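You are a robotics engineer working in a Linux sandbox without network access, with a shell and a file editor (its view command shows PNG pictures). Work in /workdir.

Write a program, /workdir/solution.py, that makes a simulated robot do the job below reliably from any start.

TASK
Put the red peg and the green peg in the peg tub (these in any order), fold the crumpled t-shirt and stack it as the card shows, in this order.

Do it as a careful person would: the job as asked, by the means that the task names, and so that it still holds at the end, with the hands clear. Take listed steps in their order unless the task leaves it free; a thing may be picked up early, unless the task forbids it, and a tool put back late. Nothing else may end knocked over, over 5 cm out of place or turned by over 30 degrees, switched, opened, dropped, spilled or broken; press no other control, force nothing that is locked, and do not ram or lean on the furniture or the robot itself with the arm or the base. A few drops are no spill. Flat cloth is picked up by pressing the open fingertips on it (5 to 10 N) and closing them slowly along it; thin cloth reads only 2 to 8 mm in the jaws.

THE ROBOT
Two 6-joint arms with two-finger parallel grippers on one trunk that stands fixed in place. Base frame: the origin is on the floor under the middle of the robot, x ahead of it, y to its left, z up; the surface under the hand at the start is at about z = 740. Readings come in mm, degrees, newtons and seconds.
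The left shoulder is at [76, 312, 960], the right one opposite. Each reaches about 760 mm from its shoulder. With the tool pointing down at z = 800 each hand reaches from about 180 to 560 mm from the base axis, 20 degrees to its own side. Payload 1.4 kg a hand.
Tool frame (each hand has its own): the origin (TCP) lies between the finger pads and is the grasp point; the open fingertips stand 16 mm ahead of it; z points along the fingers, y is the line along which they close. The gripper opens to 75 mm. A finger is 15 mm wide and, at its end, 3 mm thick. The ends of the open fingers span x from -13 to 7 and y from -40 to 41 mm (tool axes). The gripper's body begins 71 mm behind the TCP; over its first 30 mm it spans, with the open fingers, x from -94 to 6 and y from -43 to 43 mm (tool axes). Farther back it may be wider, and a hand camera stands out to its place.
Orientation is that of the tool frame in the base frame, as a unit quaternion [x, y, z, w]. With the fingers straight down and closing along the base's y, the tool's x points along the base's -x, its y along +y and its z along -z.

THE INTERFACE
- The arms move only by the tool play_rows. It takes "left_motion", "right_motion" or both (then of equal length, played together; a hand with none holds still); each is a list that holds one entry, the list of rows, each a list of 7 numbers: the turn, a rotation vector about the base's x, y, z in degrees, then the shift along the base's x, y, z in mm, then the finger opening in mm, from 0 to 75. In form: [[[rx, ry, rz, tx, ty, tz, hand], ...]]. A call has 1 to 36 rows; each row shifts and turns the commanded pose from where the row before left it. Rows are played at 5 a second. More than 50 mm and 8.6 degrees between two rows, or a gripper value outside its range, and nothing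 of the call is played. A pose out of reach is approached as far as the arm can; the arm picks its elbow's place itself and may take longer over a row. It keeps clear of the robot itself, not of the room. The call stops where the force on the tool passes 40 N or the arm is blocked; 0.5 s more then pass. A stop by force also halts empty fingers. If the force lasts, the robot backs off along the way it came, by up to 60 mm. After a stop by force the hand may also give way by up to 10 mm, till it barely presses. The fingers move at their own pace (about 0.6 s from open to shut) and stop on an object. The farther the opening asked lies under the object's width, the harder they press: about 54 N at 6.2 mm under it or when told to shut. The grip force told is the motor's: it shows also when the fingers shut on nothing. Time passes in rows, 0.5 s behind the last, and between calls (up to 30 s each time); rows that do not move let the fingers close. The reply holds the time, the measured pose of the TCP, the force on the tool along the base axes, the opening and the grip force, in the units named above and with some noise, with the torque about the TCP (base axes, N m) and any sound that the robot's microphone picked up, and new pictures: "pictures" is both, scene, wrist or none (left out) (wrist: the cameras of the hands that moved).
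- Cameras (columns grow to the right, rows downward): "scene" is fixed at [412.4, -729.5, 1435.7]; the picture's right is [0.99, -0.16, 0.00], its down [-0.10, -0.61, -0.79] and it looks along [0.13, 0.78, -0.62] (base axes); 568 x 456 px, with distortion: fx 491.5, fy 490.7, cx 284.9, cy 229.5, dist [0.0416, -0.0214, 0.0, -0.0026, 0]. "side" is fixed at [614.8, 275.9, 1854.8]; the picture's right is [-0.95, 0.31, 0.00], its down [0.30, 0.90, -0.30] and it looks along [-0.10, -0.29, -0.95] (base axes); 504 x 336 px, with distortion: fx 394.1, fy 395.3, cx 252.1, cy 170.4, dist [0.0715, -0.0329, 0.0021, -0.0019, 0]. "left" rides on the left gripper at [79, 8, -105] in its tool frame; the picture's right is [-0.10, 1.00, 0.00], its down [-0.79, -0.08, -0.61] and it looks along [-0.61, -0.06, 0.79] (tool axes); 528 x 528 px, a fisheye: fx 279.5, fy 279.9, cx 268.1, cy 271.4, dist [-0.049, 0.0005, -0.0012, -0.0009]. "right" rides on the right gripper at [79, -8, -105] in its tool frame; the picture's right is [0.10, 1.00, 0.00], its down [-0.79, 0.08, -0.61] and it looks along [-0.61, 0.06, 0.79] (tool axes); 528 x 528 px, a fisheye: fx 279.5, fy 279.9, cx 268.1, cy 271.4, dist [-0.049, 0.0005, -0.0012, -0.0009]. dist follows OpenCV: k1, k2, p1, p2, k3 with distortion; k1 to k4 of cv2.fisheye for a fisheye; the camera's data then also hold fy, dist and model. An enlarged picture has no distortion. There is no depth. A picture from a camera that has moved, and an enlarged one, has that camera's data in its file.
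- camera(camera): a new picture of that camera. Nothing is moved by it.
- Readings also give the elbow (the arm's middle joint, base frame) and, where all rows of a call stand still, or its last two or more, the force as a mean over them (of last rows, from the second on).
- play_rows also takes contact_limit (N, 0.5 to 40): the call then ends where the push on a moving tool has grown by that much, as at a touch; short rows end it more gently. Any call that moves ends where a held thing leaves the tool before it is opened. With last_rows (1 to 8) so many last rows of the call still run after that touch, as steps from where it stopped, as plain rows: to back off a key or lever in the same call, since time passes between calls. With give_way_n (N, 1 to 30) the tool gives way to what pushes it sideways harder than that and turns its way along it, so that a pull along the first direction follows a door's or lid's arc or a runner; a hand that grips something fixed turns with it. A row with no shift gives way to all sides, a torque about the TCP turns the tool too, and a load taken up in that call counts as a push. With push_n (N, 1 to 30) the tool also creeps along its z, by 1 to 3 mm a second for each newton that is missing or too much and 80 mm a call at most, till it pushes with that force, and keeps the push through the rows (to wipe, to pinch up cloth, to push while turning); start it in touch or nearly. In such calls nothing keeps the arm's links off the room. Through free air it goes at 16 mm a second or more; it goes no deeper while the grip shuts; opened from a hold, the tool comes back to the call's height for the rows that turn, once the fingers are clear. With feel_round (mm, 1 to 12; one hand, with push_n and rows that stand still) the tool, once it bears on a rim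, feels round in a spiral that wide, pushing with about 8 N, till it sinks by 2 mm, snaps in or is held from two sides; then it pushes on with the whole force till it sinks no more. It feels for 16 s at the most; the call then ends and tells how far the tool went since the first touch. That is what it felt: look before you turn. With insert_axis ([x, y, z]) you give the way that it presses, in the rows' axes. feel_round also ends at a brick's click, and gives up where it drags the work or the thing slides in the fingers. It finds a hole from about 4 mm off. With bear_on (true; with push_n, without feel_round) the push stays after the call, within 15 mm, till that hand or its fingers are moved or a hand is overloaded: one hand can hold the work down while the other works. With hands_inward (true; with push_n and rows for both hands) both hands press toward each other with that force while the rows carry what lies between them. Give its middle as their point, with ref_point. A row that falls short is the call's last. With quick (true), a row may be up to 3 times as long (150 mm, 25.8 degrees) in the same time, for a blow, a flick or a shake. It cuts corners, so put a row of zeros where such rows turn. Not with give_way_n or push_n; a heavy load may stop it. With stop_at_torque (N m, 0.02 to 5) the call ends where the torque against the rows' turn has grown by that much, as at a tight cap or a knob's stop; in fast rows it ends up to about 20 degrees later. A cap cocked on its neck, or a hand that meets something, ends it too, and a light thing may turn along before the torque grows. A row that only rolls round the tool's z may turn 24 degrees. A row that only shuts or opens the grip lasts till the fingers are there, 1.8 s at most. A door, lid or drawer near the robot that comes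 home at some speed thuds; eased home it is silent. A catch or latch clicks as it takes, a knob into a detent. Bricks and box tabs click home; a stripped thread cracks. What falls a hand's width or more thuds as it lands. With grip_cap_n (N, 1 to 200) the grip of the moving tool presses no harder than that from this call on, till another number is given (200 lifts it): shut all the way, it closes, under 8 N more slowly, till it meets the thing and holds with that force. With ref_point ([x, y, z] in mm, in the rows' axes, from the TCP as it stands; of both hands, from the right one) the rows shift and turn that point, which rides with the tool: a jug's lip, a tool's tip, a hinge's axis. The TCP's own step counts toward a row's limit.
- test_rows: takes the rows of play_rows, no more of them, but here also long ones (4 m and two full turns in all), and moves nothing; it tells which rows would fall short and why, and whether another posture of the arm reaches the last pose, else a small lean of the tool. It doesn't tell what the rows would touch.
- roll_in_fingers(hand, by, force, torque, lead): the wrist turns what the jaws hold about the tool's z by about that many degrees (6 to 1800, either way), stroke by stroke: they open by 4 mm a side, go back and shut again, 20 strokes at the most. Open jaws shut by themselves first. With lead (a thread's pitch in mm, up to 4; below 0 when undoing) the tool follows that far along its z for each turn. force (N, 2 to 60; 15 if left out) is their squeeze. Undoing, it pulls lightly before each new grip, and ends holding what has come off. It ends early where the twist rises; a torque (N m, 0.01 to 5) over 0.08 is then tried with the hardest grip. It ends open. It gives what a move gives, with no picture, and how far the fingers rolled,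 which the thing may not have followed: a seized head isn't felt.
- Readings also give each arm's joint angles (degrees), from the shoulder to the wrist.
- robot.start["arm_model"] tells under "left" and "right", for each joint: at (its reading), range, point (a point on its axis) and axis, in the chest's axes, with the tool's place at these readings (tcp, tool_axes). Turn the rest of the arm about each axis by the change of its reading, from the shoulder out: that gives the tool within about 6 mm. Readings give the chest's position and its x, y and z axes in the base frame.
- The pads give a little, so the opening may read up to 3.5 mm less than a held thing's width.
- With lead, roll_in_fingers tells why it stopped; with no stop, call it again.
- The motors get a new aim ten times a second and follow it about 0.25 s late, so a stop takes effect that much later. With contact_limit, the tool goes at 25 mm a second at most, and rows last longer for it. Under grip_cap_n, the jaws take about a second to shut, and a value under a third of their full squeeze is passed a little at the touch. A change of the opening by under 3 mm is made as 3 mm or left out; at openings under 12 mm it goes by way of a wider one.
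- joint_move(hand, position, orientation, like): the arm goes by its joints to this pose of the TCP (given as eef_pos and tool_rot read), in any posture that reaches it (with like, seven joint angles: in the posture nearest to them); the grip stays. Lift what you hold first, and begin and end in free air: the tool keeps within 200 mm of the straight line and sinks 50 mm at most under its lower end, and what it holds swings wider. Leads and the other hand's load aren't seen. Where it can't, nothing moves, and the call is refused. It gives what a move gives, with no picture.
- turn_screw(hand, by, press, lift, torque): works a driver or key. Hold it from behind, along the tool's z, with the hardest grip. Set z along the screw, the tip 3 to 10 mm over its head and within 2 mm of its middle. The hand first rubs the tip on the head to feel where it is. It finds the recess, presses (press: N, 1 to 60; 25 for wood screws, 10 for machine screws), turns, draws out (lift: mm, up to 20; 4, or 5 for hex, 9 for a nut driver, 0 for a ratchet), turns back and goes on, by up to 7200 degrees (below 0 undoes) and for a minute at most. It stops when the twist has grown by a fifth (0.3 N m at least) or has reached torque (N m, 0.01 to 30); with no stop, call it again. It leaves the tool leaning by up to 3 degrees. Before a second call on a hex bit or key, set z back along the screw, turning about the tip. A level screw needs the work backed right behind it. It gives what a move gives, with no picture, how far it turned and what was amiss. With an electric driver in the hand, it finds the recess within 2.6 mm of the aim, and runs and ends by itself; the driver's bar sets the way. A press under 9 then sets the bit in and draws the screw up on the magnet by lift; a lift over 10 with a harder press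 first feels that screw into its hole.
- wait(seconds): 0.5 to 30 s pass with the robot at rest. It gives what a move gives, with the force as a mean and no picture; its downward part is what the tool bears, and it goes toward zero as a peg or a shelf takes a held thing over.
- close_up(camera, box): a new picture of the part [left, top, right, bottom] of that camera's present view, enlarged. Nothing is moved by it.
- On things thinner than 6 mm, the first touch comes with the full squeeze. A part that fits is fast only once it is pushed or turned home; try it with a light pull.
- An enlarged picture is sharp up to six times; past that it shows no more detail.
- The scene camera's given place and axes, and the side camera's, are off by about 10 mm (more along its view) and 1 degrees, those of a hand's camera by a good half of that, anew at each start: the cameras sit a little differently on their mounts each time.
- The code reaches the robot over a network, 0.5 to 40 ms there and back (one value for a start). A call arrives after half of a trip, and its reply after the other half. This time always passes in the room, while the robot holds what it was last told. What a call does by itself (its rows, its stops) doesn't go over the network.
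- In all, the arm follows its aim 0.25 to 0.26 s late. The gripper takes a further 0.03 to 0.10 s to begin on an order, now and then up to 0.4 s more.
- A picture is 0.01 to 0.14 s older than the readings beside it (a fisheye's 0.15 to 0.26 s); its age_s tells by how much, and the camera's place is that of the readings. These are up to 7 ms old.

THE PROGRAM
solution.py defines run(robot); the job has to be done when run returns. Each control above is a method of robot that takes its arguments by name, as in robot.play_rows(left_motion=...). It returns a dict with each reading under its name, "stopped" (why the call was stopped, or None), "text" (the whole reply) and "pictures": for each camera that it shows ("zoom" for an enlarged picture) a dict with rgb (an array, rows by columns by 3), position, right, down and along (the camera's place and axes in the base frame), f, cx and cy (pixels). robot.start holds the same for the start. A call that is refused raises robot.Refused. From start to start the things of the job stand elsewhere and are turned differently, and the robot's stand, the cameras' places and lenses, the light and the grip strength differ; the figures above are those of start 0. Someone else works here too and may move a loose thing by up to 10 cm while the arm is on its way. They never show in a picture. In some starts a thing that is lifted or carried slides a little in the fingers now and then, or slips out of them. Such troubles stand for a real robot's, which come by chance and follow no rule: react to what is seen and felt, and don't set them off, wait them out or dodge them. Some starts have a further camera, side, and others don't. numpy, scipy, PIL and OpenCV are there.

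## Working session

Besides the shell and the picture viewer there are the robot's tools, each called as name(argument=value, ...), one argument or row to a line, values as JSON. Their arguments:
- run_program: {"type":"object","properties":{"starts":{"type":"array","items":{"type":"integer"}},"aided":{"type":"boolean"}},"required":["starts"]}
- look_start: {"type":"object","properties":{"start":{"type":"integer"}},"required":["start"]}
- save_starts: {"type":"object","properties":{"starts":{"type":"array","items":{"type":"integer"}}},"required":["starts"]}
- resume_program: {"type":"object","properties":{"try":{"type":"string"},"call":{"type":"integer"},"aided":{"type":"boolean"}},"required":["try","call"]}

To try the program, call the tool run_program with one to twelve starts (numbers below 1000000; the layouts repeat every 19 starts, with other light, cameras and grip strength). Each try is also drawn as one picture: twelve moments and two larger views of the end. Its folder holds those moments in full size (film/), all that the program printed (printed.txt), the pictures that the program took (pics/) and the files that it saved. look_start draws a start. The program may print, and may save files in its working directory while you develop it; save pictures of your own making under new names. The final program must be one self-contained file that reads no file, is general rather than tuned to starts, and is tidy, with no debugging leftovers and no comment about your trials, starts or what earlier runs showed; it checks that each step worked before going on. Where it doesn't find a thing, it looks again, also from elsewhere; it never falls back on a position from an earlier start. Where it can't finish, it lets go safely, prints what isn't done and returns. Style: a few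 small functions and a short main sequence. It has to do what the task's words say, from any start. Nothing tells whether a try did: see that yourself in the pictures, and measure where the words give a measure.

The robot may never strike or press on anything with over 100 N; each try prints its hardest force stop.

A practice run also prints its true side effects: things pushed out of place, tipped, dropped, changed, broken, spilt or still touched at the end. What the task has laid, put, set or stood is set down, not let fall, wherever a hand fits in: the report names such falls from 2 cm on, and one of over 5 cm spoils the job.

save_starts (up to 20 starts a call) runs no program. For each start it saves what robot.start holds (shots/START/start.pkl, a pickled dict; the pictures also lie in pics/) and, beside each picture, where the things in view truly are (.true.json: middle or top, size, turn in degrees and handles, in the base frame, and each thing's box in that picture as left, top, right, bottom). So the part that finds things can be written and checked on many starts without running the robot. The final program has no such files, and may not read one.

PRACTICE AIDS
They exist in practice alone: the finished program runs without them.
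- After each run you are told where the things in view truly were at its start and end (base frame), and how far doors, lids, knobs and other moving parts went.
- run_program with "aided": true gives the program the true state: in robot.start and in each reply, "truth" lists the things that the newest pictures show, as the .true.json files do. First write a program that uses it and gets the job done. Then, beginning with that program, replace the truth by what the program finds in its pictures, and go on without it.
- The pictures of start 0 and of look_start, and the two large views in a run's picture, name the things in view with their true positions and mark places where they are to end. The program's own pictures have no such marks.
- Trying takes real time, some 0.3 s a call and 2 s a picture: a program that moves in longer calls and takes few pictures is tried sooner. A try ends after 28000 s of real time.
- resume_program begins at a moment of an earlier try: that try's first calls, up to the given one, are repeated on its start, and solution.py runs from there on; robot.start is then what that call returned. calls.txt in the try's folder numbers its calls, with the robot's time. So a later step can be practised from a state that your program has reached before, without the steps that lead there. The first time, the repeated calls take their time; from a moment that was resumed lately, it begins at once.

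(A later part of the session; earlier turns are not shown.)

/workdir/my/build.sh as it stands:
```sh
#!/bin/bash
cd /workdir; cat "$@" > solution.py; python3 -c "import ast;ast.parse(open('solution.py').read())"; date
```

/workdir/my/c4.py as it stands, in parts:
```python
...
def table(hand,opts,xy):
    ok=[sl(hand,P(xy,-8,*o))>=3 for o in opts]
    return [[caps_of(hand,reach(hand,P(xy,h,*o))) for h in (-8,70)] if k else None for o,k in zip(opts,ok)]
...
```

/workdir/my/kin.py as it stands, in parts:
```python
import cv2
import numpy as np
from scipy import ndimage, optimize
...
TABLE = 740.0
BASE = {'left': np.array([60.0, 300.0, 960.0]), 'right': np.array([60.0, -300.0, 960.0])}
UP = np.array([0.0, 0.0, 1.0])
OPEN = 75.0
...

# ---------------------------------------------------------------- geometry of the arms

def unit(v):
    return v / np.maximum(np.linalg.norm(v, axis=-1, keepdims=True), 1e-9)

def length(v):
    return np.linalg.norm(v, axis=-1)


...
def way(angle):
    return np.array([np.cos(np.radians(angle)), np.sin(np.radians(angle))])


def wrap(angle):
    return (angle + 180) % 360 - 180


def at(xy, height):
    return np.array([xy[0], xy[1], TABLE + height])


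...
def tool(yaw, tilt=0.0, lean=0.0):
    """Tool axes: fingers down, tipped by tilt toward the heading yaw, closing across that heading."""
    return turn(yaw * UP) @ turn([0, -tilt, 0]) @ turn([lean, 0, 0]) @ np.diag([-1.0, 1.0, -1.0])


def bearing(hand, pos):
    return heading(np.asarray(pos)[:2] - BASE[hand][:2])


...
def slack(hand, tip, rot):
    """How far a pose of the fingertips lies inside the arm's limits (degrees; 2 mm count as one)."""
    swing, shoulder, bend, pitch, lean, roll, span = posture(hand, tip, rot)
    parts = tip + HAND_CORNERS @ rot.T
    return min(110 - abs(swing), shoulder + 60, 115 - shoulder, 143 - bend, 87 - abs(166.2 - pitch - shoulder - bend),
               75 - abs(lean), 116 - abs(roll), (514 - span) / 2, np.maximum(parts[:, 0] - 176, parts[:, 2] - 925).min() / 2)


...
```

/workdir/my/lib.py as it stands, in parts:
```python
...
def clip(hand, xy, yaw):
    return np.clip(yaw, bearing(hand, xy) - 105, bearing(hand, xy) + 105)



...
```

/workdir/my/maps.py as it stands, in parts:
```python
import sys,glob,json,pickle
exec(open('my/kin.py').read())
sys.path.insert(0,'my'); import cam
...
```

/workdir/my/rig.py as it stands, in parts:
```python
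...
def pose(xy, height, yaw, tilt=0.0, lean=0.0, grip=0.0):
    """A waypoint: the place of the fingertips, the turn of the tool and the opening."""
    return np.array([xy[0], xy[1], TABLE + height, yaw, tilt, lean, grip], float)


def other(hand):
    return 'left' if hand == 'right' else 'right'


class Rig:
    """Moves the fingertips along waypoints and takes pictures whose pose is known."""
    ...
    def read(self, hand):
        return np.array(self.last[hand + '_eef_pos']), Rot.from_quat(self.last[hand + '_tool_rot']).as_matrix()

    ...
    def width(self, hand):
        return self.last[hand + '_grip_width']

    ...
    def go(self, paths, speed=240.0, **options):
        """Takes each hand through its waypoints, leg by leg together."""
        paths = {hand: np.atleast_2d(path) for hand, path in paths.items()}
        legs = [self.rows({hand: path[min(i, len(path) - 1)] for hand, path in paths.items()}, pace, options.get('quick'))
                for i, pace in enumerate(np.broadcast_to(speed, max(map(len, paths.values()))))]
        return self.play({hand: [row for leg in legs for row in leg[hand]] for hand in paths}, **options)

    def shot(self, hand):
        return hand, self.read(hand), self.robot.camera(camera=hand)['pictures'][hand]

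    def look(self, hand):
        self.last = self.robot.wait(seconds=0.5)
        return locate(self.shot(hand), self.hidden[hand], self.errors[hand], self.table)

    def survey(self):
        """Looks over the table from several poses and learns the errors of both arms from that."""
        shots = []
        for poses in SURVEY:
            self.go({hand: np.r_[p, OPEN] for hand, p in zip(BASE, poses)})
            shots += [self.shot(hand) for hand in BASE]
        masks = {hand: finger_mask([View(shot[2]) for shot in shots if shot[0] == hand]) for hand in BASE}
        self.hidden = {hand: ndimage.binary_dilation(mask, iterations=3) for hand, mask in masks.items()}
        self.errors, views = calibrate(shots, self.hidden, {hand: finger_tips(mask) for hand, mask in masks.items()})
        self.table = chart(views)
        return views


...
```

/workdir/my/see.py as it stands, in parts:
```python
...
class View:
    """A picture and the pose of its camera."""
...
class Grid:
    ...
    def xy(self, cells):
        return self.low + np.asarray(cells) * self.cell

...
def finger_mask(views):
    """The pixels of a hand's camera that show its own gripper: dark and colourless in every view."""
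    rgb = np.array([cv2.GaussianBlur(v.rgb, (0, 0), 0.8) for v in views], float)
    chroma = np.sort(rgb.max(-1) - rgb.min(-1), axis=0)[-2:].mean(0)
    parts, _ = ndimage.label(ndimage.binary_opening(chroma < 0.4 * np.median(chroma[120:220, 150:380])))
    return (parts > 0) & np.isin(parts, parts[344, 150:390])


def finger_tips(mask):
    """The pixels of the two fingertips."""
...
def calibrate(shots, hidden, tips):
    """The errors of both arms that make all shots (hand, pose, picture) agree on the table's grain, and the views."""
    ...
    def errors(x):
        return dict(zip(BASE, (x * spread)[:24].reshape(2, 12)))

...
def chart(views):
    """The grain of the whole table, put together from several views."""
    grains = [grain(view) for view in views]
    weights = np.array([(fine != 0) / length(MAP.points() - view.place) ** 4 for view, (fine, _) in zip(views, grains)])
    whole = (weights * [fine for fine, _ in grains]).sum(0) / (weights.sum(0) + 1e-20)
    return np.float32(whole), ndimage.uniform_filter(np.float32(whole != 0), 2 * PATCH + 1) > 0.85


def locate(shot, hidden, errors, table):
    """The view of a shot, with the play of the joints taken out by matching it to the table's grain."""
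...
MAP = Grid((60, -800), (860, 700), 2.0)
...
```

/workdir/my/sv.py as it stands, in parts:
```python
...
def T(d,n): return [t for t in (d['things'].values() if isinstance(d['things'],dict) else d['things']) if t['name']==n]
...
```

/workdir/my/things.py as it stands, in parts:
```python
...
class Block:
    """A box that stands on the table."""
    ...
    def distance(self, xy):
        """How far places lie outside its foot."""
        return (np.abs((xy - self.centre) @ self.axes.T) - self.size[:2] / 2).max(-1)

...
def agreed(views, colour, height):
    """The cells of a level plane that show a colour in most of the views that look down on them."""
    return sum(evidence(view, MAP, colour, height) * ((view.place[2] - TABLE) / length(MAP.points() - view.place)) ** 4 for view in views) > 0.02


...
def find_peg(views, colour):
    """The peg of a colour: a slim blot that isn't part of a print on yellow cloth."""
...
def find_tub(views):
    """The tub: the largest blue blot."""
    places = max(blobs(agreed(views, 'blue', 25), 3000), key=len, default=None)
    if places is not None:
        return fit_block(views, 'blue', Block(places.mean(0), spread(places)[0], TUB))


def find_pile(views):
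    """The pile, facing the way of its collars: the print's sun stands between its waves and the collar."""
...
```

View /workdir/my/a.png

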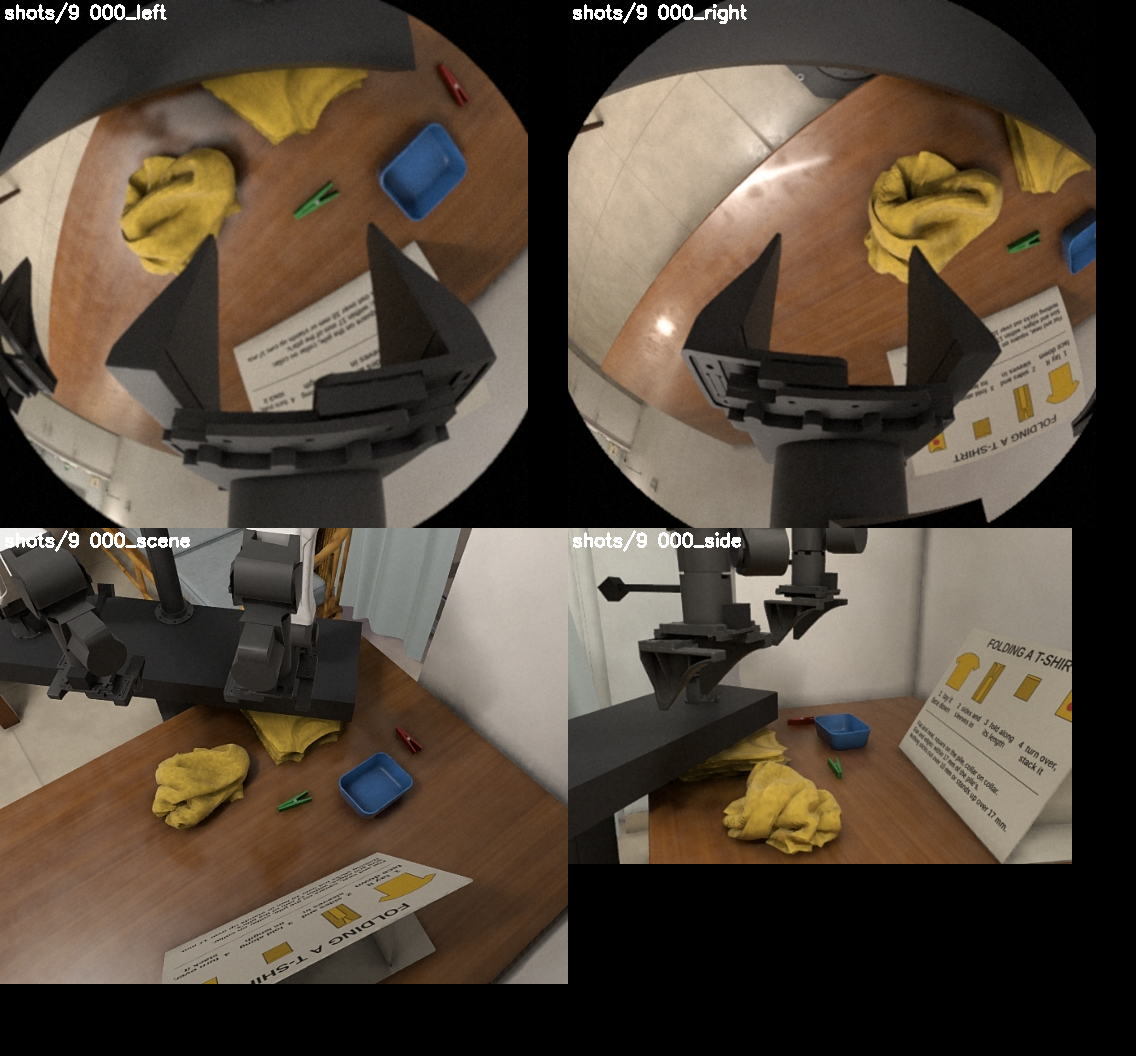

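```bash
cd /workdir; python3 - <<'E'
s=open('my/kin.py').read()
s=s.replace("np.maximum(parts[:, 0] - 176, parts[:, 2] - 925).min() / 2)","np.max([parts[:, 0] - 176, abs(parts[:, 1]) - 450, parts[:, 2] - 925], 0).min() / 2)")
s=s.replace("import cv2\n","import itertools\n\nimport cv2\n")
s+='''

def crowding(tip, rot, blocks):
    """How deep the hand would stand in the things on the table."""
    parts = tip + HAND_SKIN @ rot.T
    return sum(np.minimum(8 - block.distance(parts[:, :2]), TABLE + block.size[2] + 8 - parts[:, 2]).max().clip(0) for block in blocks)


def stance(hand, tip, along, strict, blocks=(), steepest=40):
    """The cost and the turn (yaw, tilt, lean) of the easiest way to bring the fingertips to tip, closing across the heading along."""
    ahead, best = bearing(hand, tip), (np.inf, None)
    turns = itertools.product(ahead + np.arange(-110, 111, 10), range(-20, steepest + 1, 5), (0, -8, 8, -16, 16))
    for cost, *turned in sorted((strict * wrap(2 * (y - along)) ** 2 / 240 + abs(y - ahead) / 20 + abs(t) / 2 + abs(l), y, t, l) for y, t, l in turns):
        if cost < min(best[0], 110) and slack(hand, tip - 8 * UP, tool(*turned)) >= 3:
            best = min(best, (cost + 2 * crowding(tip, tool(*turned), blocks), turned))
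    return best
'''
s=s.replace("\n\n\n# ---------------------------------------------------------------- geometry","""
HAND_SKIN = np.array([[x, side * y, z] for xs, y, z in (((-13, 7), 26, 0), ((-41, 7), 33, -30), ((-69, 7), 40, -60), ((-94, 6), 43, -87), ((97,), 25, -115))
                      for x in xs for side in (-1, 1)])


# ---------------------------------------------------------------- geometry""")
open('my/kin.py','w').write(s)

s=open('my/rig.py').read()
a=s.index("    def survey(self):")
s=s[:a]+'''    def dash(self, paths):
        """A quick move of empty hands through free air."""
        return self.go(paths, 450, quick=True)

    def draw_in(self):
        """Draws both hands in toward their shoulders before they swing to the front, clear of anything beside the table."""
        self.go({hand: [pose(BASE[hand][:2] + 190 * way(angle), 260, angle, 30, grip=OPEN) for angle in (bearing(hand, self.aim[hand]), 0)] for hand in BASE})

    def tour(self):
        """Shots of the table from many poses of both hands."""
        shots = []
        for poses in SURVEY:
            self.go({hand: np.r_[p, OPEN] for hand, p in zip(BASE, poses)})
            shots += [self.shot(hand) for hand in BASE]
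        return shots

    def survey(self):
        """Views of the whole table; the first time it learns the errors of both arms from them."""
        shots = self.tour()
        if self.table is not None:
            return [locate(shot, self.hidden[shot[0]], self.errors[shot[0]], self.table) for shot in shots]
        masks = {hand: finger_mask([View(shot[2]) for shot in shots if shot[0] == hand]) for hand in BASE}
        self.hidden = {hand: ndimage.binary_dilation(mask, iterations=3) for hand, mask in masks.items()}
        self.errors, views = calibrate(shots, self.hidden, {hand: finger_tips(mask) for hand, mask in masks.items()})
        self.table = chart(views)
        return views

    def overview(self, hand):
        """A view from high above, with the other hand out of the way."""
        self.dash({other(hand): PARK[other(hand)]})
        self.dash({hand: OVERVIEW[hand]})
        return self.look(hand)


SURVEY = [((300, 260, 980, -10, 0, 0), (330, -150, 980, 20, 0, 0)),
          ((430, 230, 920, 10, 0, 0), (430, -330, 920, -20, 0, 0)),
          ((480, 130, 940, -30, 12, 0), (440, -420, 950, -70, 0, 0)),
          ((350, 130, 930, -80, 0, 0), (480, -200, 930, 50, 8, 0)),
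          ((335, 110, 1110, -140, -17, 18), (400, -400, 960, 60, 0, 0)),
          ((260, 300, 980, -30, 0, 0), (300, -215, 1090, 140, -20, -13))]
OVERVIEW = {'left': np.r_[SURVEY[-2][0], OPEN], 'right': np.r_[SURVEY[-1][1], OPEN]}
PARK = {'left': pose((280, 260), 220, -30, grip=OPEN), 'right': pose((280, -300), 220, 30, grip=OPEN)}
'''
s=s.replace('''    def shot(self, hand):''','''    def grip(self, hands, opening):
        """Opens or shuts the fingers where they are."""
        for _ in range(2):
            if self.go({hand: np.r_[self.aim[hand][:6], opening] for hand in hands}):
                return

    def shot(self, hand):''')
open('my/rig.py','w').write(s)
E
cat > my/pegs.py <<'E'


# ---------------------------------------------------------------- putting the pegs away

def in_tub(views, tub, colour):
    outside = tub.distance(MAP.xy(np.argwhere(agreed(views, colour, 12))))
    return (outside < 0).sum() > max(50, 0.9 * (outside < 40).sum())


def hover(rig, hand, thing, find, turned):
    """Looks at a thing from just above it, following it if it has been moved; gives the thing and the tool's turn for it."""
    for _ in range(3):
        if thing is None or turned(thing) is None:
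            break
        rig.go({hand: pose(thing.centre, 110, *turned(thing), grip=rig.aim[hand][6])})
        before, thing = thing, find([rig.look(hand)])
        log('hover', hand, vars(before), thing and vars(thing), rig.aim[hand])  # dev
        if thing and length(thing.centre - before.centre) < 25 and turned(thing):
            return thing, turned(thing)
    return None, None


def take_peg(rig, hand, colour, peg, blocks):
    """Picks a peg up; tells whether the fingers hold it."""
    peg, turned = hover(rig, hand, peg, lambda views: find_peg(views, colour), lambda peg: peg_stance(hand, peg, blocks)[1])
    if peg is None:
        return False
    rig.go({hand: [pose(peg.centre, height, *turned, grip=46) for height in (100, 30, -2)]}, [100, 160, 60])
    rig.grip([hand], 0)
    rig.go({hand: pose(peg.centre, 110, *turned)}, 160)
    return rig.width(hand) > 5


def set_down(rig, hand, xy, height, turned):
    rig.go({hand: [pose(xy, h, *turned) for h in (110, 70, height)]}, [200, 160, 60])
    opening = rig.width(hand) + 14
    rig.grip([hand], opening)
    rig.go({hand: pose(xy, 120, *turned, grip=opening)}, 160)


def peg_stance(hand, peg, blocks):
    return stance(hand, at(peg.centre, 0), peg.facing, 1, blocks)


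def tub_stance(hand, tub, blocks):
    return stance(hand, at(tub.centre, 20), tub.facing, 0.1, blocks, steepest=50)


def shared_spot(views):
    """The free place on the table that both hands reach best."""
    free = MAP.xy(np.argwhere(ndimage.distance_transform_edt(agreed(views, 'wood', 0)) * MAP.cell > 45))
    free = free[free[:, 0] > 300]
    return free[np.max([length(free - BASE[hand][:2]) for hand in BASE], 0).argmin()]


def move_peg(rig, views, colour, peg, tub, blocks):
    """Takes a peg to the tub or, if no hand reaches both, to where the other hand can take it."""
    takes = {hand: peg_stance(hand, peg, blocks + [tub])[0] for hand in BASE}
    both = {hand: takes[hand] + tub_stance(hand, tub, blocks)[0] for hand in BASE}
    direct = min(both.values()) < 120
    hand = min(BASE, key=(both if direct else takes).get)
    log('move', colour, takes, both)  # dev
    rig.dash({other(hand): PARK[other(hand)]})
    rig.dash({hand: PARK[hand]})
    if not take_peg(rig, hand, colour, peg, blocks + [tub]):
        return
    if direct:
        tub, turned = hover(rig, hand, tub, find_tub, lambda tub: tub_stance(hand, tub, blocks)[1])
        if tub:
            return set_down(rig, hand, tub.centre + (12 if colour == 'red' else -12) * tub.axes[0], 16, turned)
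    spot = shared_spot(views)
    set_down(rig, hand, spot, 4, stance(hand, at(spot, 0), bearing(other(hand), spot), 0.2, blocks)[1] or rig.aim[hand][3:6])


def stow_pegs(rig, views, blocks):
    """Puts both pegs in the tub; gives the colours of those that aren't in it."""
    left = ['red', 'green']
    for _ in range(9):
        tub = find_tub(views)
        if tub:
            left = [colour for colour in ('red', 'green') if not in_tub(views, tub, colour)]
        pegs = [(colour, peg) for colour in left if (peg := find_peg(views, colour))]
        log('stow', left, tub and vars(tub), [(c, vars(p)) for c, p in pegs])  # dev
        if not left:
            break
        if tub and pegs:
            move_peg(rig, views, *pegs[0], tub, blocks)
            rig.dash({hand: PARK[hand] for hand in BASE})
            views = [rig.overview(hand) for hand in BASE]
        else:
            views = rig.survey()
    return left
E
cat > my/m1.py <<'E'


def run(robot):
    rig = Rig(robot)
    rig.draw_in()
    views = rig.survey()
    pile = find_pile(views)
    print('left', stow_pegs(rig, views, [pile] if pile else []), 't=%.0f' % rig.last['time_s'])
E
cat > my/d5.py <<'E'
exec(open('/workdir/my/sv.py').read())
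for n in ('rig','things','pegs'): exec(open(f'/workdir/my/{n}.py').read())
log=lambda *a:None
import time
for i in range(19):
    d=survey(i); t0=time.time()
    B=lambda t,size,off=0: Block(t['centre'][:2],t['yaw']+off,size)
    pile=B(T(d,'folded yellow t-shirt')[0],PILE,90); tub=B(T(d,'peg tub')[0],TUB)
    f=lambda s: '%3.0f %s'%(s[0],np.int32(s[1]).tolist()) if s[1] else ' - '
    print(i,'tub',*[h[0]+' '+f(tub_stance(h,tub,[pile])) for h in BASE],end=' | ')
    for c in ('red','green'):
        peg=B(T(d,c+' peg')[0],PEG)
        print(c[0],int(peg.facing%180),*[h[0]+' '+f(peg_stance(h,peg,[pile,tub])) for h in BASE],end=' | ')
    print(shared_spot(d['views']),'%.1f'%(time.time()-t0))
E
python3 my/d5.py
```

```text
0 tub l  14 [94, 0, -8] r  -  | r 99 l   4 [-82, 0, 0] r  -  | g 83 l  22 [80, 0, -16] r  22 [69, 35, 0] | [302.  -2.] 0.6
1 tub l  11 [103, -10, 0] r  -  | r 161 l   4 [-20, 5, 0] r  -  | g 41 l   6 [-136, 0, 0] r  13 [38, 25, 0] | [302.   0.] 0.5
2 tub l   6 [-139, 0, 0] r  11 [45, 20, 0] | r 90 l   4 [-87, 0, 0] r  27 [68, 35, 0] | g 84 l   5 [80, 0, 0] r  -  | [302. -16.] 0.4
3 tub l  14 [84, 0, -8] r  -  | r 1 l  15 [-2, 30, 0] r  -  | g 47 l   5 [50, 0, 0] r   1 [43, 0, 0] | [302. -34.] 0.5
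4 tub l  22 [-38, 30, 0] r  -  | r 75 l   5 [70, 0, 0] r  13 [67, 20, 0] | g 29 l   2 [23, 0, 0] r  87 [26, 40, 16] | [302. -50.] 0.5
5 tub l  22 [-37, 35, 0] r  -  | r 127 l   2 [-48, 0, 0] r  30 [-62, -15, 16] | g 26 l  34 [11, 40, -8] r   8 [22, 15, 0] | [302. -76.] 0.5
6 tub l   8 [86, -5, 0] r  20 [57, 35, 0] | r 16 l   2 [16, 0, 0] r  66 [39, 40, 8] | g 45 l  14 [-144, 0, 8] r   1 [46, 0, 0] | [302.  -4.] 0.4
7 tub l  28 [-48, 45, 0] r  13 [59, 20, 0] | r 173 l  16 [-4, 30, 0] r  -  | g 56 l   4 [-127, 0, 0] r   1 [55, 0, 0] | [302. -56.] 0.5
8 tub l  24 [-44, 35, 0] r  -  | r 98 l   5 [96, 0, 0] r  -  | g 84 l   4 [-98, 0, 0] r  29 [62, 40, 0] | [302.   0.] 0.5
9 tub l   4 [-30, 0, 0] r  -  | r 39 l   2 [39, 0, 0] r  -  | g 124 l   3 [-53, 0, 0] r  -  | [302.  -8.] 0.6
10 tub l  22 [-40, 35, 0] r  20 [36, 30, 0] | r 139 l   2 [-35, 0, 0] r  -  | g 78 l   6 [77, 0, 0] r  12 [75, 20, 0] | [302. -88.] 0.5
11 tub l  15 [-44, 25, 0] r  -  | r 62 l   4 [55, 0, 0] r  -  | g 85 l  32 [-84, 40, 8] r  18 [-85, -5, 8] | [302. -70.] 0.6
12 tub l  28 [-42, 50, 0] r  -  | r 88 l  14 [85, 0, -8] r  30 [65, 40, 0] | g 76 l   8 [-98, 10, 0] r   2 [71, 0, 0] | [302. -72.] 0.5
13 tub l   6 [93, 0, 0] r  30 [62, 50, 0] | r 100 l   3 [-78, 0, 0] r  24 [89, 40, 0] | g 108 l  30 [-66, 40, 8] r  18 [-88, 0, 8] | [302. -12.] 0.5
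14 tub l  19 [36, 30, 0] r  -  | r 75 l   4 [77, 0, 0] r  -  | g 142 l  18 [-35, 35, 0] r  40 [-29, 40, 16] | [302.   0.] 0.6
15 tub l  19 [-44, 30, 0] r  26 [52, 45, 0] | r 152 l   6 [-31, 10, 0] r  -  | g 146 l   1 [-34, 0, 0] r   4 [-28, 0, 0] | [302. -12.] 0.5
16 tub l  11 [-102, -10, 0] r  -  | r 78 l   4 [83, 0, 0] r  -  | g 142 l   4 [-39, 5, 0] r  -  | [302.   0.] 0.6
17 tub l  15 [-31, 30, 0] r  16 [17, 25, 0] | r 66 l   6 [-120, 0, 0] r  22 [59, 40, 0] | g 164 l   6 [-12, 10, 0] r  -  | [302.   0.] 0.5
18 tub l  22 [-41, 35, 0] r  -  | r 64 l   4 [66, 0, 0] r  -  | g 113 l  26 [-49, 40, 0] r  34 [-83, -15, 16] | [302.   8.] 0.6
```

```bash
cd /workdir; my/build.sh my/kin.py my/see.py my/rig.py my/things.py my/pegs.py my/dev.py my/m1.py
```

```text
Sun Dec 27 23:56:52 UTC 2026
```

run_program(
  starts=[0,2,5,6,7,9,11,12,13,14,16,18],
  aided=true,
)

```text
start 0: the program ran to its end; ended at 93 s after 65 calls; force stops 0; side effects: none; picture: runs/027_start0/film.png
truly, at the start (base frame, mm): red peg middle [528.0, 279.0, 747.0], turned -81.0 degrees; peg tub top [612.0, 145.0, 744.0], turned -69.0 degrees; green peg middle [588.0, 2.0, 747.0], turned -97.0 degrees; yellow t-shirt middle [423.0, -103.0, 768.0], its own corners (two of the hem, then the upper outer ends) [[411.0, -158.0, 741.0], [335.0, -71.0, 742.0], [332.0, -78.0, 742.0], [473.0, -118.0, 741.0]], the middle of its top edge [469.0, -44.0, 745.0], 19% lying open; folded yellow t-shirt middle [338.0, 155.0, 771.0], turned -91.0 degrees; folded yellow t-shirt middle [348.0, 145.0, 750.0], turned -93.0 degrees; peg tub middle [612.0, 145.0, 762.0], turned -69.0 degrees
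truly, at the end (base frame, mm): red peg middle [633.0, 148.0, 751.0], turned 93.0 degrees; peg tub top [613.0, 145.0, 744.0], turned -69.0 degrees; green peg middle [605.0, 131.0, 751.0], turned 109.0 degrees; yellow t-shirt middle [423.0, -103.0, 768.0], its own corners (two of the hem, then the upper outer ends) [[411.0, -158.0, 741.0], [335.0, -71.0, 742.0], [332.0, -78.0, 742.0], [473.0, -118.0, 741.0]], the middle of its top edge [469.0, -44.0, 745.0], 19% lying open; folded yellow t-shirt middle [338.0, 155.0, 771.0], turned -91.0 degrees; folded yellow t-shirt middle [348.0, 145.0, 750.0], turned -93.0 degrees; peg tub middle [613.0, 145.0, 762.0], turned -69.0 degrees
left [] t=92

start 2: the program ran to its end; ended at 114 s after 83 calls; force stops 0; side effects: none; picture: runs/027_start2/film.png
truly, at the start (base frame, mm): red peg middle [480.0, 167.0, 747.0], turned -90.0 degrees; peg tub top [523.0, 34.0, 744.0], turned -121.0 degrees; green peg middle [539.0, 221.0, 747.0], turned -96.0 degrees; yellow t-shirt middle [417.0, -168.0, 768.0], its own corners (two of the hem, then the upper outer ends) [[378.0, -209.0, 741.0], [358.0, -96.0, 742.0], [352.0, -100.0, 742.0], [452.0, -206.0, 741.0]], the middle of its top edge [487.0, -141.0, 745.0], 19% lying open; folded yellow t-shirt middle [280.0, 123.0, 771.0], turned -87.0 degrees; folded yellow t-shirt middle [293.0, 118.0, 750.0], turned -90.0 degrees; peg tub middle [523.0, 34.0, 762.0], turned -121.0 degrees
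truly, at the end (base frame, mm): red peg middle [523.0, 53.0, 751.0], turned -141.0 degrees; peg tub top [523.0, 34.0, 744.0], turned -121.0 degrees; green peg middle [521.0, 28.0, 751.0], turned 36.0 degrees; yellow t-shirt middle [417.0, -168.0, 768.0], its own corners (two of the hem, then the upper outer ends) [[378.0, -209.0, 741.0], [358.0, -96.0, 742.0], [352.0, -100.0, 742.0], [452.0, -206.0, 741.0]], the middle of its top edge [487.0, -141.0, 745.0], 19% lying open; folded yellow t-shirt middle [280.0, 123.0, 771.0], turned -87.0 degrees; folded yellow t-shirt middle [293.0, 118.0, 750.0], turned -90.0 degrees; peg tub middle [523.0, 34.0, 762.0], turned -121.0 degrees
left [] t=114

start 5: the program ran to its end; ended at 84 s after 65 calls; force stops 0; side effects: none; picture: runs/027_start5/film.png
truly, at the start (base frame, mm): red peg middle [478.0, 160.0, 747.0], turned -53.0 degrees; peg tub top [659.0, 115.0, 744.0], turned -81.0 degrees; green peg middle [555.0, -94.0, 747.0], turned 26.0 degrees; yellow t-shirt middle [395.0, -221.0, 768.0], its own corners (two of the hem, then the upper outer ends) [[379.0, -275.0, 741.0], [310.0, -182.0, 742.0], [306.0, -189.0, 742.0], [444.0, -239.0, 741.0]], the middle of its top edge [445.0, -165.0, 745.0], 19% lying open; folded yellow t-shirt middle [283.0, 70.0, 771.0], turned -85.0 degrees; folded yellow t-shirt middle [296.0, 66.0, 750.0], turned -88.0 degrees
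truly, at the end (base frame, mm): red peg middle [669.0, 119.0, 751.0], turned -46.0 degrees; peg tub top [662.0, 114.0, 744.0], turned -81.0 degrees; green peg middle [667.0, 94.0, 751.0], turned -42.0 degrees; yellow t-shirt middle [395.0, -221.0, 768.0], its own corners (two of the hem, then the upper outer ends) [[379.0, -275.0, 741.0], [310.0, -182.0, 742.0], [306.0, -189.0, 742.0], [444.0, -239.0, 741.0]], the middle of its top edge [445.0, -165.0, 745.0], 19% lying open; folded yellow t-shirt middle [283.0, 70.0, 771.0], turned -85.0 degrees; folded yellow t-shirt middle [296.0, 66.0, 750.0], turned -88.0 degrees
left [] t=84

start 6: the program ran to its end; ended at 85 s after 65 calls; force stops 0; side effects: red peg was let fall 3 cm into its place; picture: runs/027_start6/film.png
truly, at the start (base frame, mm): red peg middle [491.0, 198.0, 747.0], turned -164.0 degrees; peg tub top [558.0, 88.0, 744.0], turned -90.0 degrees; green peg middle [468.0, -95.0, 747.0], turned -135.0 degrees; yellow t-shirt middle [350.0, -276.0, 768.0], its own corners (two of the hem, then the upper outer ends) [[327.0, -327.0, 741.0], [270.0, -227.0, 742.0], [266.0, -233.0, 742.0], [396.0, -300.0, 741.0]], the middle of its top edge [406.0, -227.0, 745.0], 19% lying open; folded yellow t-shirt middle [287.0, 130.0, 771.0], turned -89.0 degrees; folded yellow t-shirt middle [298.0, 123.0, 750.0], turned -91.0 degrees; peg tub middle [558.0, 88.0, 762.0], turned -90.0 degrees
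truly, at the end (base frame, mm): red peg middle [580.0, 83.0, 751.0], turned 158.0 degrees; peg tub top [574.0, 94.0, 744.0], turned -90.0 degrees; green peg middle [584.0, 101.0, 763.0], turned -140.0 degrees; yellow t-shirt middle [350.0, -276.0, 768.0], its own corners (two of the hem, then the upper outer ends) [[327.0, -327.0, 741.0], [270.0, -227.0, 742.0], [266.0, -233.0, 742.0], [396.0, -300.0, 741.0]], the middle of its top edge [406.0, -227.0, 745.0], 19% lying open; folded yellow t-shirt middle [287.0, 130.0, 771.0], turned -89.0 degrees; folded yellow t-shirt middle [298.0, 123.0, 750.0], turned -91.0 degrees; peg tub middle [574.0, 94.0, 762.0], turned -90.0 degrees
left [] t=85

start 7: the program ran to its end; ended at 101 s after 82 calls; force stops 0; side effects: none; picture: runs/027_start7/film.png
truly, at the start (base frame, mm): red peg middle [656.0, 147.0, 747.0], turned -7.0 degrees; peg tub top [588.0, -114.0, 744.0], turned -103.0 degrees; green peg middle [392.0, -62.0, 747.0], turned -124.0 degrees; yellow t-shirt middle [483.0, -253.0, 768.0], its own corners (two of the hem, then the upper outer ends) [[471.0, -308.0, 741.0], [395.0, -222.0, 742.0], [392.0, -229.0, 742.0], [533.0, -267.0, 741.0]], the middle of its top edge [528.0, -193.0, 745.0], 19% lying open; peg tub middle [588.0, -114.0, 762.0], turned -103.0 degrees; folded yellow t-shirt middle [339.0, 109.0, 771.0], turned -86.0 degrees; folded yellow t-shirt middle [352.0, 104.0, 750.0], turned -89.0 degrees
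truly, at the end (base frame, mm): red peg middle [607.0, -123.0, 751.0], turned -68.0 degrees; peg tub top [596.0, -119.0, 744.0], turned -103.0 degrees; green peg middle [592.0, -130.0, 764.0], turned -125.0 degrees; yellow t-shirt middle [483.0, -253.0, 768.0], its own corners (two of the hem, then the upper outer ends) [[471.0, -308.0, 741.0], [395.0, -222.0, 742.0], [392.0, -229.0, 742.0], [533.0, -267.0, 741.0]], the middle of its top edge [528.0, -193.0, 745.0], 19% lying open; folded yellow t-shirt middle [339.0, 109.0, 771.0], turned -86.0 degrees; folded yellow t-shirt middle [352.0, 104.0, 750.0], turned -89.0 degrees
left [] t=101

start 9: the program ran to its end; ended at 105 s after 83 calls; force stops 0; side effects: none; picture: runs/027_start9/film.png
truly, at the start (base frame, mm): red peg middle [158.0, 562.0, 747.0], turned 39.0 degrees; peg tub top [297.0, 492.0, 744.0], turned -45.0 degrees; green peg middle [348.0, 335.0, 747.0], turned 124.0 degrees; yellow t-shirt middle [342.0, 133.0, 768.0], its own corners (two of the hem, then the upper outer ends) [[353.0, 78.0, 741.0], [248.0, 127.0, 742.0], [249.0, 119.0, 742.0], [394.0, 140.0, 741.0]], the middle of its top edge [360.0, 206.0, 745.0], 19% lying open; folded yellow t-shirt middle [127.0, 297.0, 771.0], turned -46.0 degrees; folded yellow t-shirt middle [141.0, 297.0, 750.0], turned -49.0 degrees; peg tub middle [297.0, 492.0, 762.0], turned -45.0 degrees; folding card middle [625.0, 385.0, 873.0], turned -57.0 degrees
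truly, at the end (base frame, mm): red peg middle [289.0, 509.0, 751.0], turned -20.0 degrees; peg tub top [297.0, 492.0, 744.0], turned -45.0 degrees; green peg middle [280.0, 483.0, 751.0], turned 146.0 degrees; yellow t-shirt middle [342.0, 133.0, 768.0], its own corners (two of the hem, then the upper outer ends) [[353.0, 78.0, 741.0], [248.0, 127.0, 742.0], [249.0, 119.0, 742.0], [394.0, 140.0, 741.0]], the middle of its top edge [360.0, 206.0, 745.0], 19% lying open; folded yellow t-shirt middle [127.0, 297.0, 771.0], turned -46.0 degrees; folded yellow t-shirt middle [141.0, 297.0, 750.0], turned -49.0 degrees; peg tub middle [297.0, 492.0, 762.0], turned -45.0 degrees; folding card middle [625.0, 385.0, 873.0], turned -57.0 degrees
left [] t=105

start 11: the program ran to its end; ended at 85 s after 65 calls; force stops 0; side effects: none; picture: runs/027_start11/film.png
truly, at the start (base frame, mm): red peg middle [514.0, 268.0, 747.0], turned 62.0 degrees; peg tub top [624.0, 158.0, 744.0], turned -73.0 degrees; green peg middle [583.0, -59.0, 747.0], turned -95.0 degrees; yellow t-shirt middle [472.0, -200.0, 768.0], its own corners (two of the hem, then the upper outer ends) [[454.0, -253.0, 741.0], [389.0, -158.0, 742.0], [385.0, -165.0, 742.0], [521.0, -220.0, 741.0]], the middle of its top edge [525.0, -147.0, 745.0], 19% lying open; folded yellow t-shirt middle [338.0, 93.0, 771.0], turned -81.0 degrees; folded yellow t-shirt middle [352.0, 92.0, 750.0], turned -84.0 degrees
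truly, at the end (base frame, mm): red peg middle [626.0, 166.0, 751.0], turned -32.0 degrees; peg tub top [624.0, 158.0, 744.0], turned -73.0 degrees; green peg middle [629.0, 144.0, 751.0], turned -38.0 degrees; yellow t-shirt middle [472.0, -200.0, 768.0], its own corners (two of the hem, then the upper outer ends) [[454.0, -253.0, 741.0], [389.0, -158.0, 742.0], [385.0, -165.0, 742.0], [521.0, -220.0, 741.0]], the middle of its top edge [525.0, -147.0, 745.0], 19% lying open; folded yellow t-shirt middle [338.0, 93.0, 771.0], turned -81.0 degrees; folded yellow t-shirt middle [352.0, 92.0, 750.0], turned -84.0 degrees; peg tub middle [624.0, 158.0, 762.0], turned -73.0 degrees
left [] t=85

start 12: the program ran to its end; ended at 247 s after 194 calls; force stops 0; side effects: green peg was dropped, not set down; green peg was let fall 9 cm into its place; picture: runs/027_start12/film.png
truly, at the start (base frame, mm): red peg middle [578.0, 63.0, 747.0], turned 88.0 degrees; peg tub top [690.0, 37.0, 744.0], turned -78.0 degrees; green peg middle [407.0, -87.0, 747.0], turned -104.0 degrees; yellow t-shirt middle [485.0, -233.0, 768.0], its own corners (two of the hem, then the upper outer ends) [[442.0, -269.0, 741.0], [435.0, -154.0, 742.0], [428.0, -157.0, 742.0], [516.0, -274.0, 741.0]], the middle of its top edge [558.0, -213.0, 745.0], 19% lying open; folded yellow t-shirt middle [330.0, 93.0, 771.0], turned -86.0 degrees; folded yellow t-shirt middle [344.0, 88.0, 750.0], turned -88.0 degrees
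truly, at the end (base frame, mm): red peg middle [709.0, 32.0, 751.0], turned -60.0 degrees; peg tub top [697.0, 34.0, 744.0], turned -79.0 degrees; green peg middle [339.0, -81.0, 747.0], turned 61.0 degrees; yellow t-shirt middle [485.0, -233.0, 768.0], its own corners (two of the hem, then the upper outer ends) [[442.0, -269.0, 741.0], [435.0, -154.0, 742.0], [428.0, -157.0, 742.0], [516.0, -274.0, 741.0]], the middle of its top edge [558.0, -213.0, 745.0], 19% lying open; folded yellow t-shirt middle [330.0, 93.0, 771.0], turned -86.0 degrees; folded yellow t-shirt middle [344.0, 88.0, 750.0], turned -88.0 degrees
left ['green'] t=247

start 13: the program ran to its end; ended at 88 s after 65 calls; force stops 0; side effects: none; picture: runs/027_start13/film.png
truly, at the start (base frame, mm): red peg middle [458.0, 167.0, 747.0], turned -80.0 degrees; peg tub top [564.0, 155.0, 744.0], turned -69.0 degrees; green peg middle [591.0, -87.0, 747.0], turned 108.0 degrees; yellow t-shirt middle [398.0, -207.0, 768.0], its own corners (two of the hem, then the upper outer ends) [[356.0, -245.0, 741.0], [347.0, -129.0, 742.0], [340.0, -133.0, 742.0], [430.0, -249.0, 741.0]], the middle of its top edge [471.0, -187.0, 745.0], 19% lying open; folded yellow t-shirt middle [278.0, 148.0, 771.0], turned -89.0 degrees; folded yellow t-shirt middle [289.0, 140.0, 750.0], turned -92.0 degrees; peg tub middle [564.0, 155.0, 762.0], turned -69.0 degrees
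truly, at the end (base frame, mm): red peg middle [555.0, 160.0, 751.0], turned 75.0 degrees; peg tub top [564.0, 155.0, 744.0], turned -69.0 degrees; green peg middle [566.0, 132.0, 751.0], turned -117.0 degrees; yellow t-shirt middle [398.0, -207.0, 768.0], its own corners (two of the hem, then the upper outer ends) [[356.0, -245.0, 741.0], [347.0, -129.0, 742.0], [340.0, -133.0, 742.0], [430.0, -249.0, 741.0]], the middle of its top edge [471.0, -187.0, 745.0], 19% lying open; folded yellow t-shirt middle [278.0, 148.0, 771.0], turned -89.0 degrees; folded yellow t-shirt middle [289.0, 140.0, 750.0], turned -92.0 degrees; peg tub middle [564.0, 155.0, 762.0], turned -69.0 degrees
left [] t=88

start 14: the program ran to its end; ended at 83 s after 65 calls; force stops 0; side effects: none; picture: runs/027_start14/film.png
truly, at the start (base frame, mm): red peg middle [543.0, 275.0, 747.0], turned -105.0 degrees; peg tub top [651.0, 265.0, 744.0], turned -113.0 degrees; green peg middle [620.0, 32.0, 747.0], turned 142.0 degrees; yellow t-shirt middle [484.0, -160.0, 768.0], its own corners (two of the hem, then the upper outer ends) [[450.0, -205.0, 741.0], [418.0, -94.0, 742.0], [412.0, -99.0, 742.0], [524.0, -194.0, 741.0]], the middle of its top edge [551.0, -126.0, 745.0], 19% lying open; folded yellow t-shirt middle [336.0, 216.0, 771.0], turned -89.0 degrees; folded yellow t-shirt middle [347.0, 208.0, 750.0], turned -91.0 degrees
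truly, at the end (base frame, mm): red peg middle [660.0, 284.0, 751.0], turned -145.0 degrees; peg tub top [652.0, 265.0, 744.0], turned -113.0 degrees; green peg middle [653.0, 252.0, 751.0], turned -150.0 degrees; yellow t-shirt middle [484.0, -160.0, 768.0], its own corners (two of the hem, then the upper outer ends) [[450.0, -205.0, 741.0], [418.0, -94.0, 742.0], [412.0, -99.0, 742.0], [524.0, -194.0, 741.0]], the middle of its top edge [551.0, -126.0, 745.0], 19% lying open; folded yellow t-shirt middle [336.0, 216.0, 771.0], turned -89.0 degrees; folded yellow t-shirt middle [347.0, 208.0, 750.0], turned -91.0 degrees; peg tub middle [652.0, 265.0, 762.0], turned -113.0 degrees
left [] t=83

start 16: the program ran to its end; ended at 89 s after 65 calls; force stops 0; side effects: none; picture: runs/027_start16/film.png
truly, at the start (base frame, mm): red peg middle [516.0, 502.0, 747.0], turned -102.0 degrees; peg tub top [601.0, 369.0, 744.0], turned -85.0 degrees; green peg middle [550.0, 220.0, 747.0], turned -38.0 degrees; yellow t-shirt middle [496.0, 47.0, 768.0], its own corners (two of the hem, then the upper outer ends) [[495.0, -10.0, 741.0], [404.0, 62.0, 742.0], [402.0, 55.0, 742.0], [548.0, 42.0, 741.0]], the middle of its top edge [531.0, 113.0, 745.0], 19% lying open; folded yellow t-shirt middle [335.0, 381.0, 771.0], turned -87.0 degrees; folded yellow t-shirt middle [348.0, 375.0, 750.0], turned -89.0 degrees
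truly, at the end (base frame, mm): red peg middle [602.0, 373.0, 751.0], turned 75.0 degrees; peg tub top [601.0, 369.0, 744.0], turned -85.0 degrees; green peg middle [614.0, 356.0, 751.0], turned -112.0 degrees; yellow t-shirt middle [496.0, 47.0, 768.0], its own corners (two of the hem, then the upper outer ends) [[495.0, -10.0, 741.0], [404.0, 62.0, 742.0], [402.0, 55.0, 742.0], [548.0, 42.0, 741.0]], the middle of its top edge [531.0, 113.0, 745.0], 19% lying open; folded yellow t-shirt middle [335.0, 381.0, 771.0], turned -87.0 degrees; folded yellow t-shirt middle [348.0, 375.0, 750.0], turned -89.0 degrees; peg tub middle [601.0, 369.0, 762.0], turned -85.0 degrees
left [] t=89

start 18: the program ran to its end; ended at 106 s after 82 calls; force stops 0; side effects: none; picture: runs/027_start18/film.png
truly, at the start (base frame, mm): red peg middle [522.0, 191.0, 747.0], turned 64.0 degrees; peg tub top [669.0, 175.0, 744.0], turned -83.0 degrees; green peg middle [620.0, -22.0, 747.0], turned -67.0 degrees; yellow t-shirt middle [403.0, -144.0, 768.0], its own corners (two of the hem, then the upper outer ends) [[401.0, -200.0, 741.0], [311.0, -127.0, 742.0], [309.0, -134.0, 742.0], [455.0, -149.0, 741.0]], the middle of its top edge [438.0, -77.0, 745.0], 19% lying open; folded yellow t-shirt middle [337.0, 170.0, 771.0], turned -91.0 degrees; folded yellow t-shirt middle [347.0, 161.0, 750.0], turned -93.0 degrees
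truly, at the end (base frame, mm): red peg middle [680.0, 175.0, 751.0], turned -26.0 degrees; peg tub top [675.0, 174.0, 744.0], turned -82.0 degrees; green peg middle [682.0, 149.0, 751.0], turned -26.0 degrees; yellow t-shirt middle [403.0, -144.0, 768.0], its own corners (two of the hem, then the upper outer ends) [[401.0, -200.0, 741.0], [311.0, -127.0, 742.0], [309.0, -134.0, 742.0], [455.0, -149.0, 741.0]], the middle of its top edge [438.0, -77.0, 745.0], 19% lying open; folded yellow t-shirt middle [337.0, 170.0, 771.0], turned -91.0 degrees; folded yellow t-shirt middle [347.0, 161.0, 750.0], turned -93.0 degrees
left [] t=106
```

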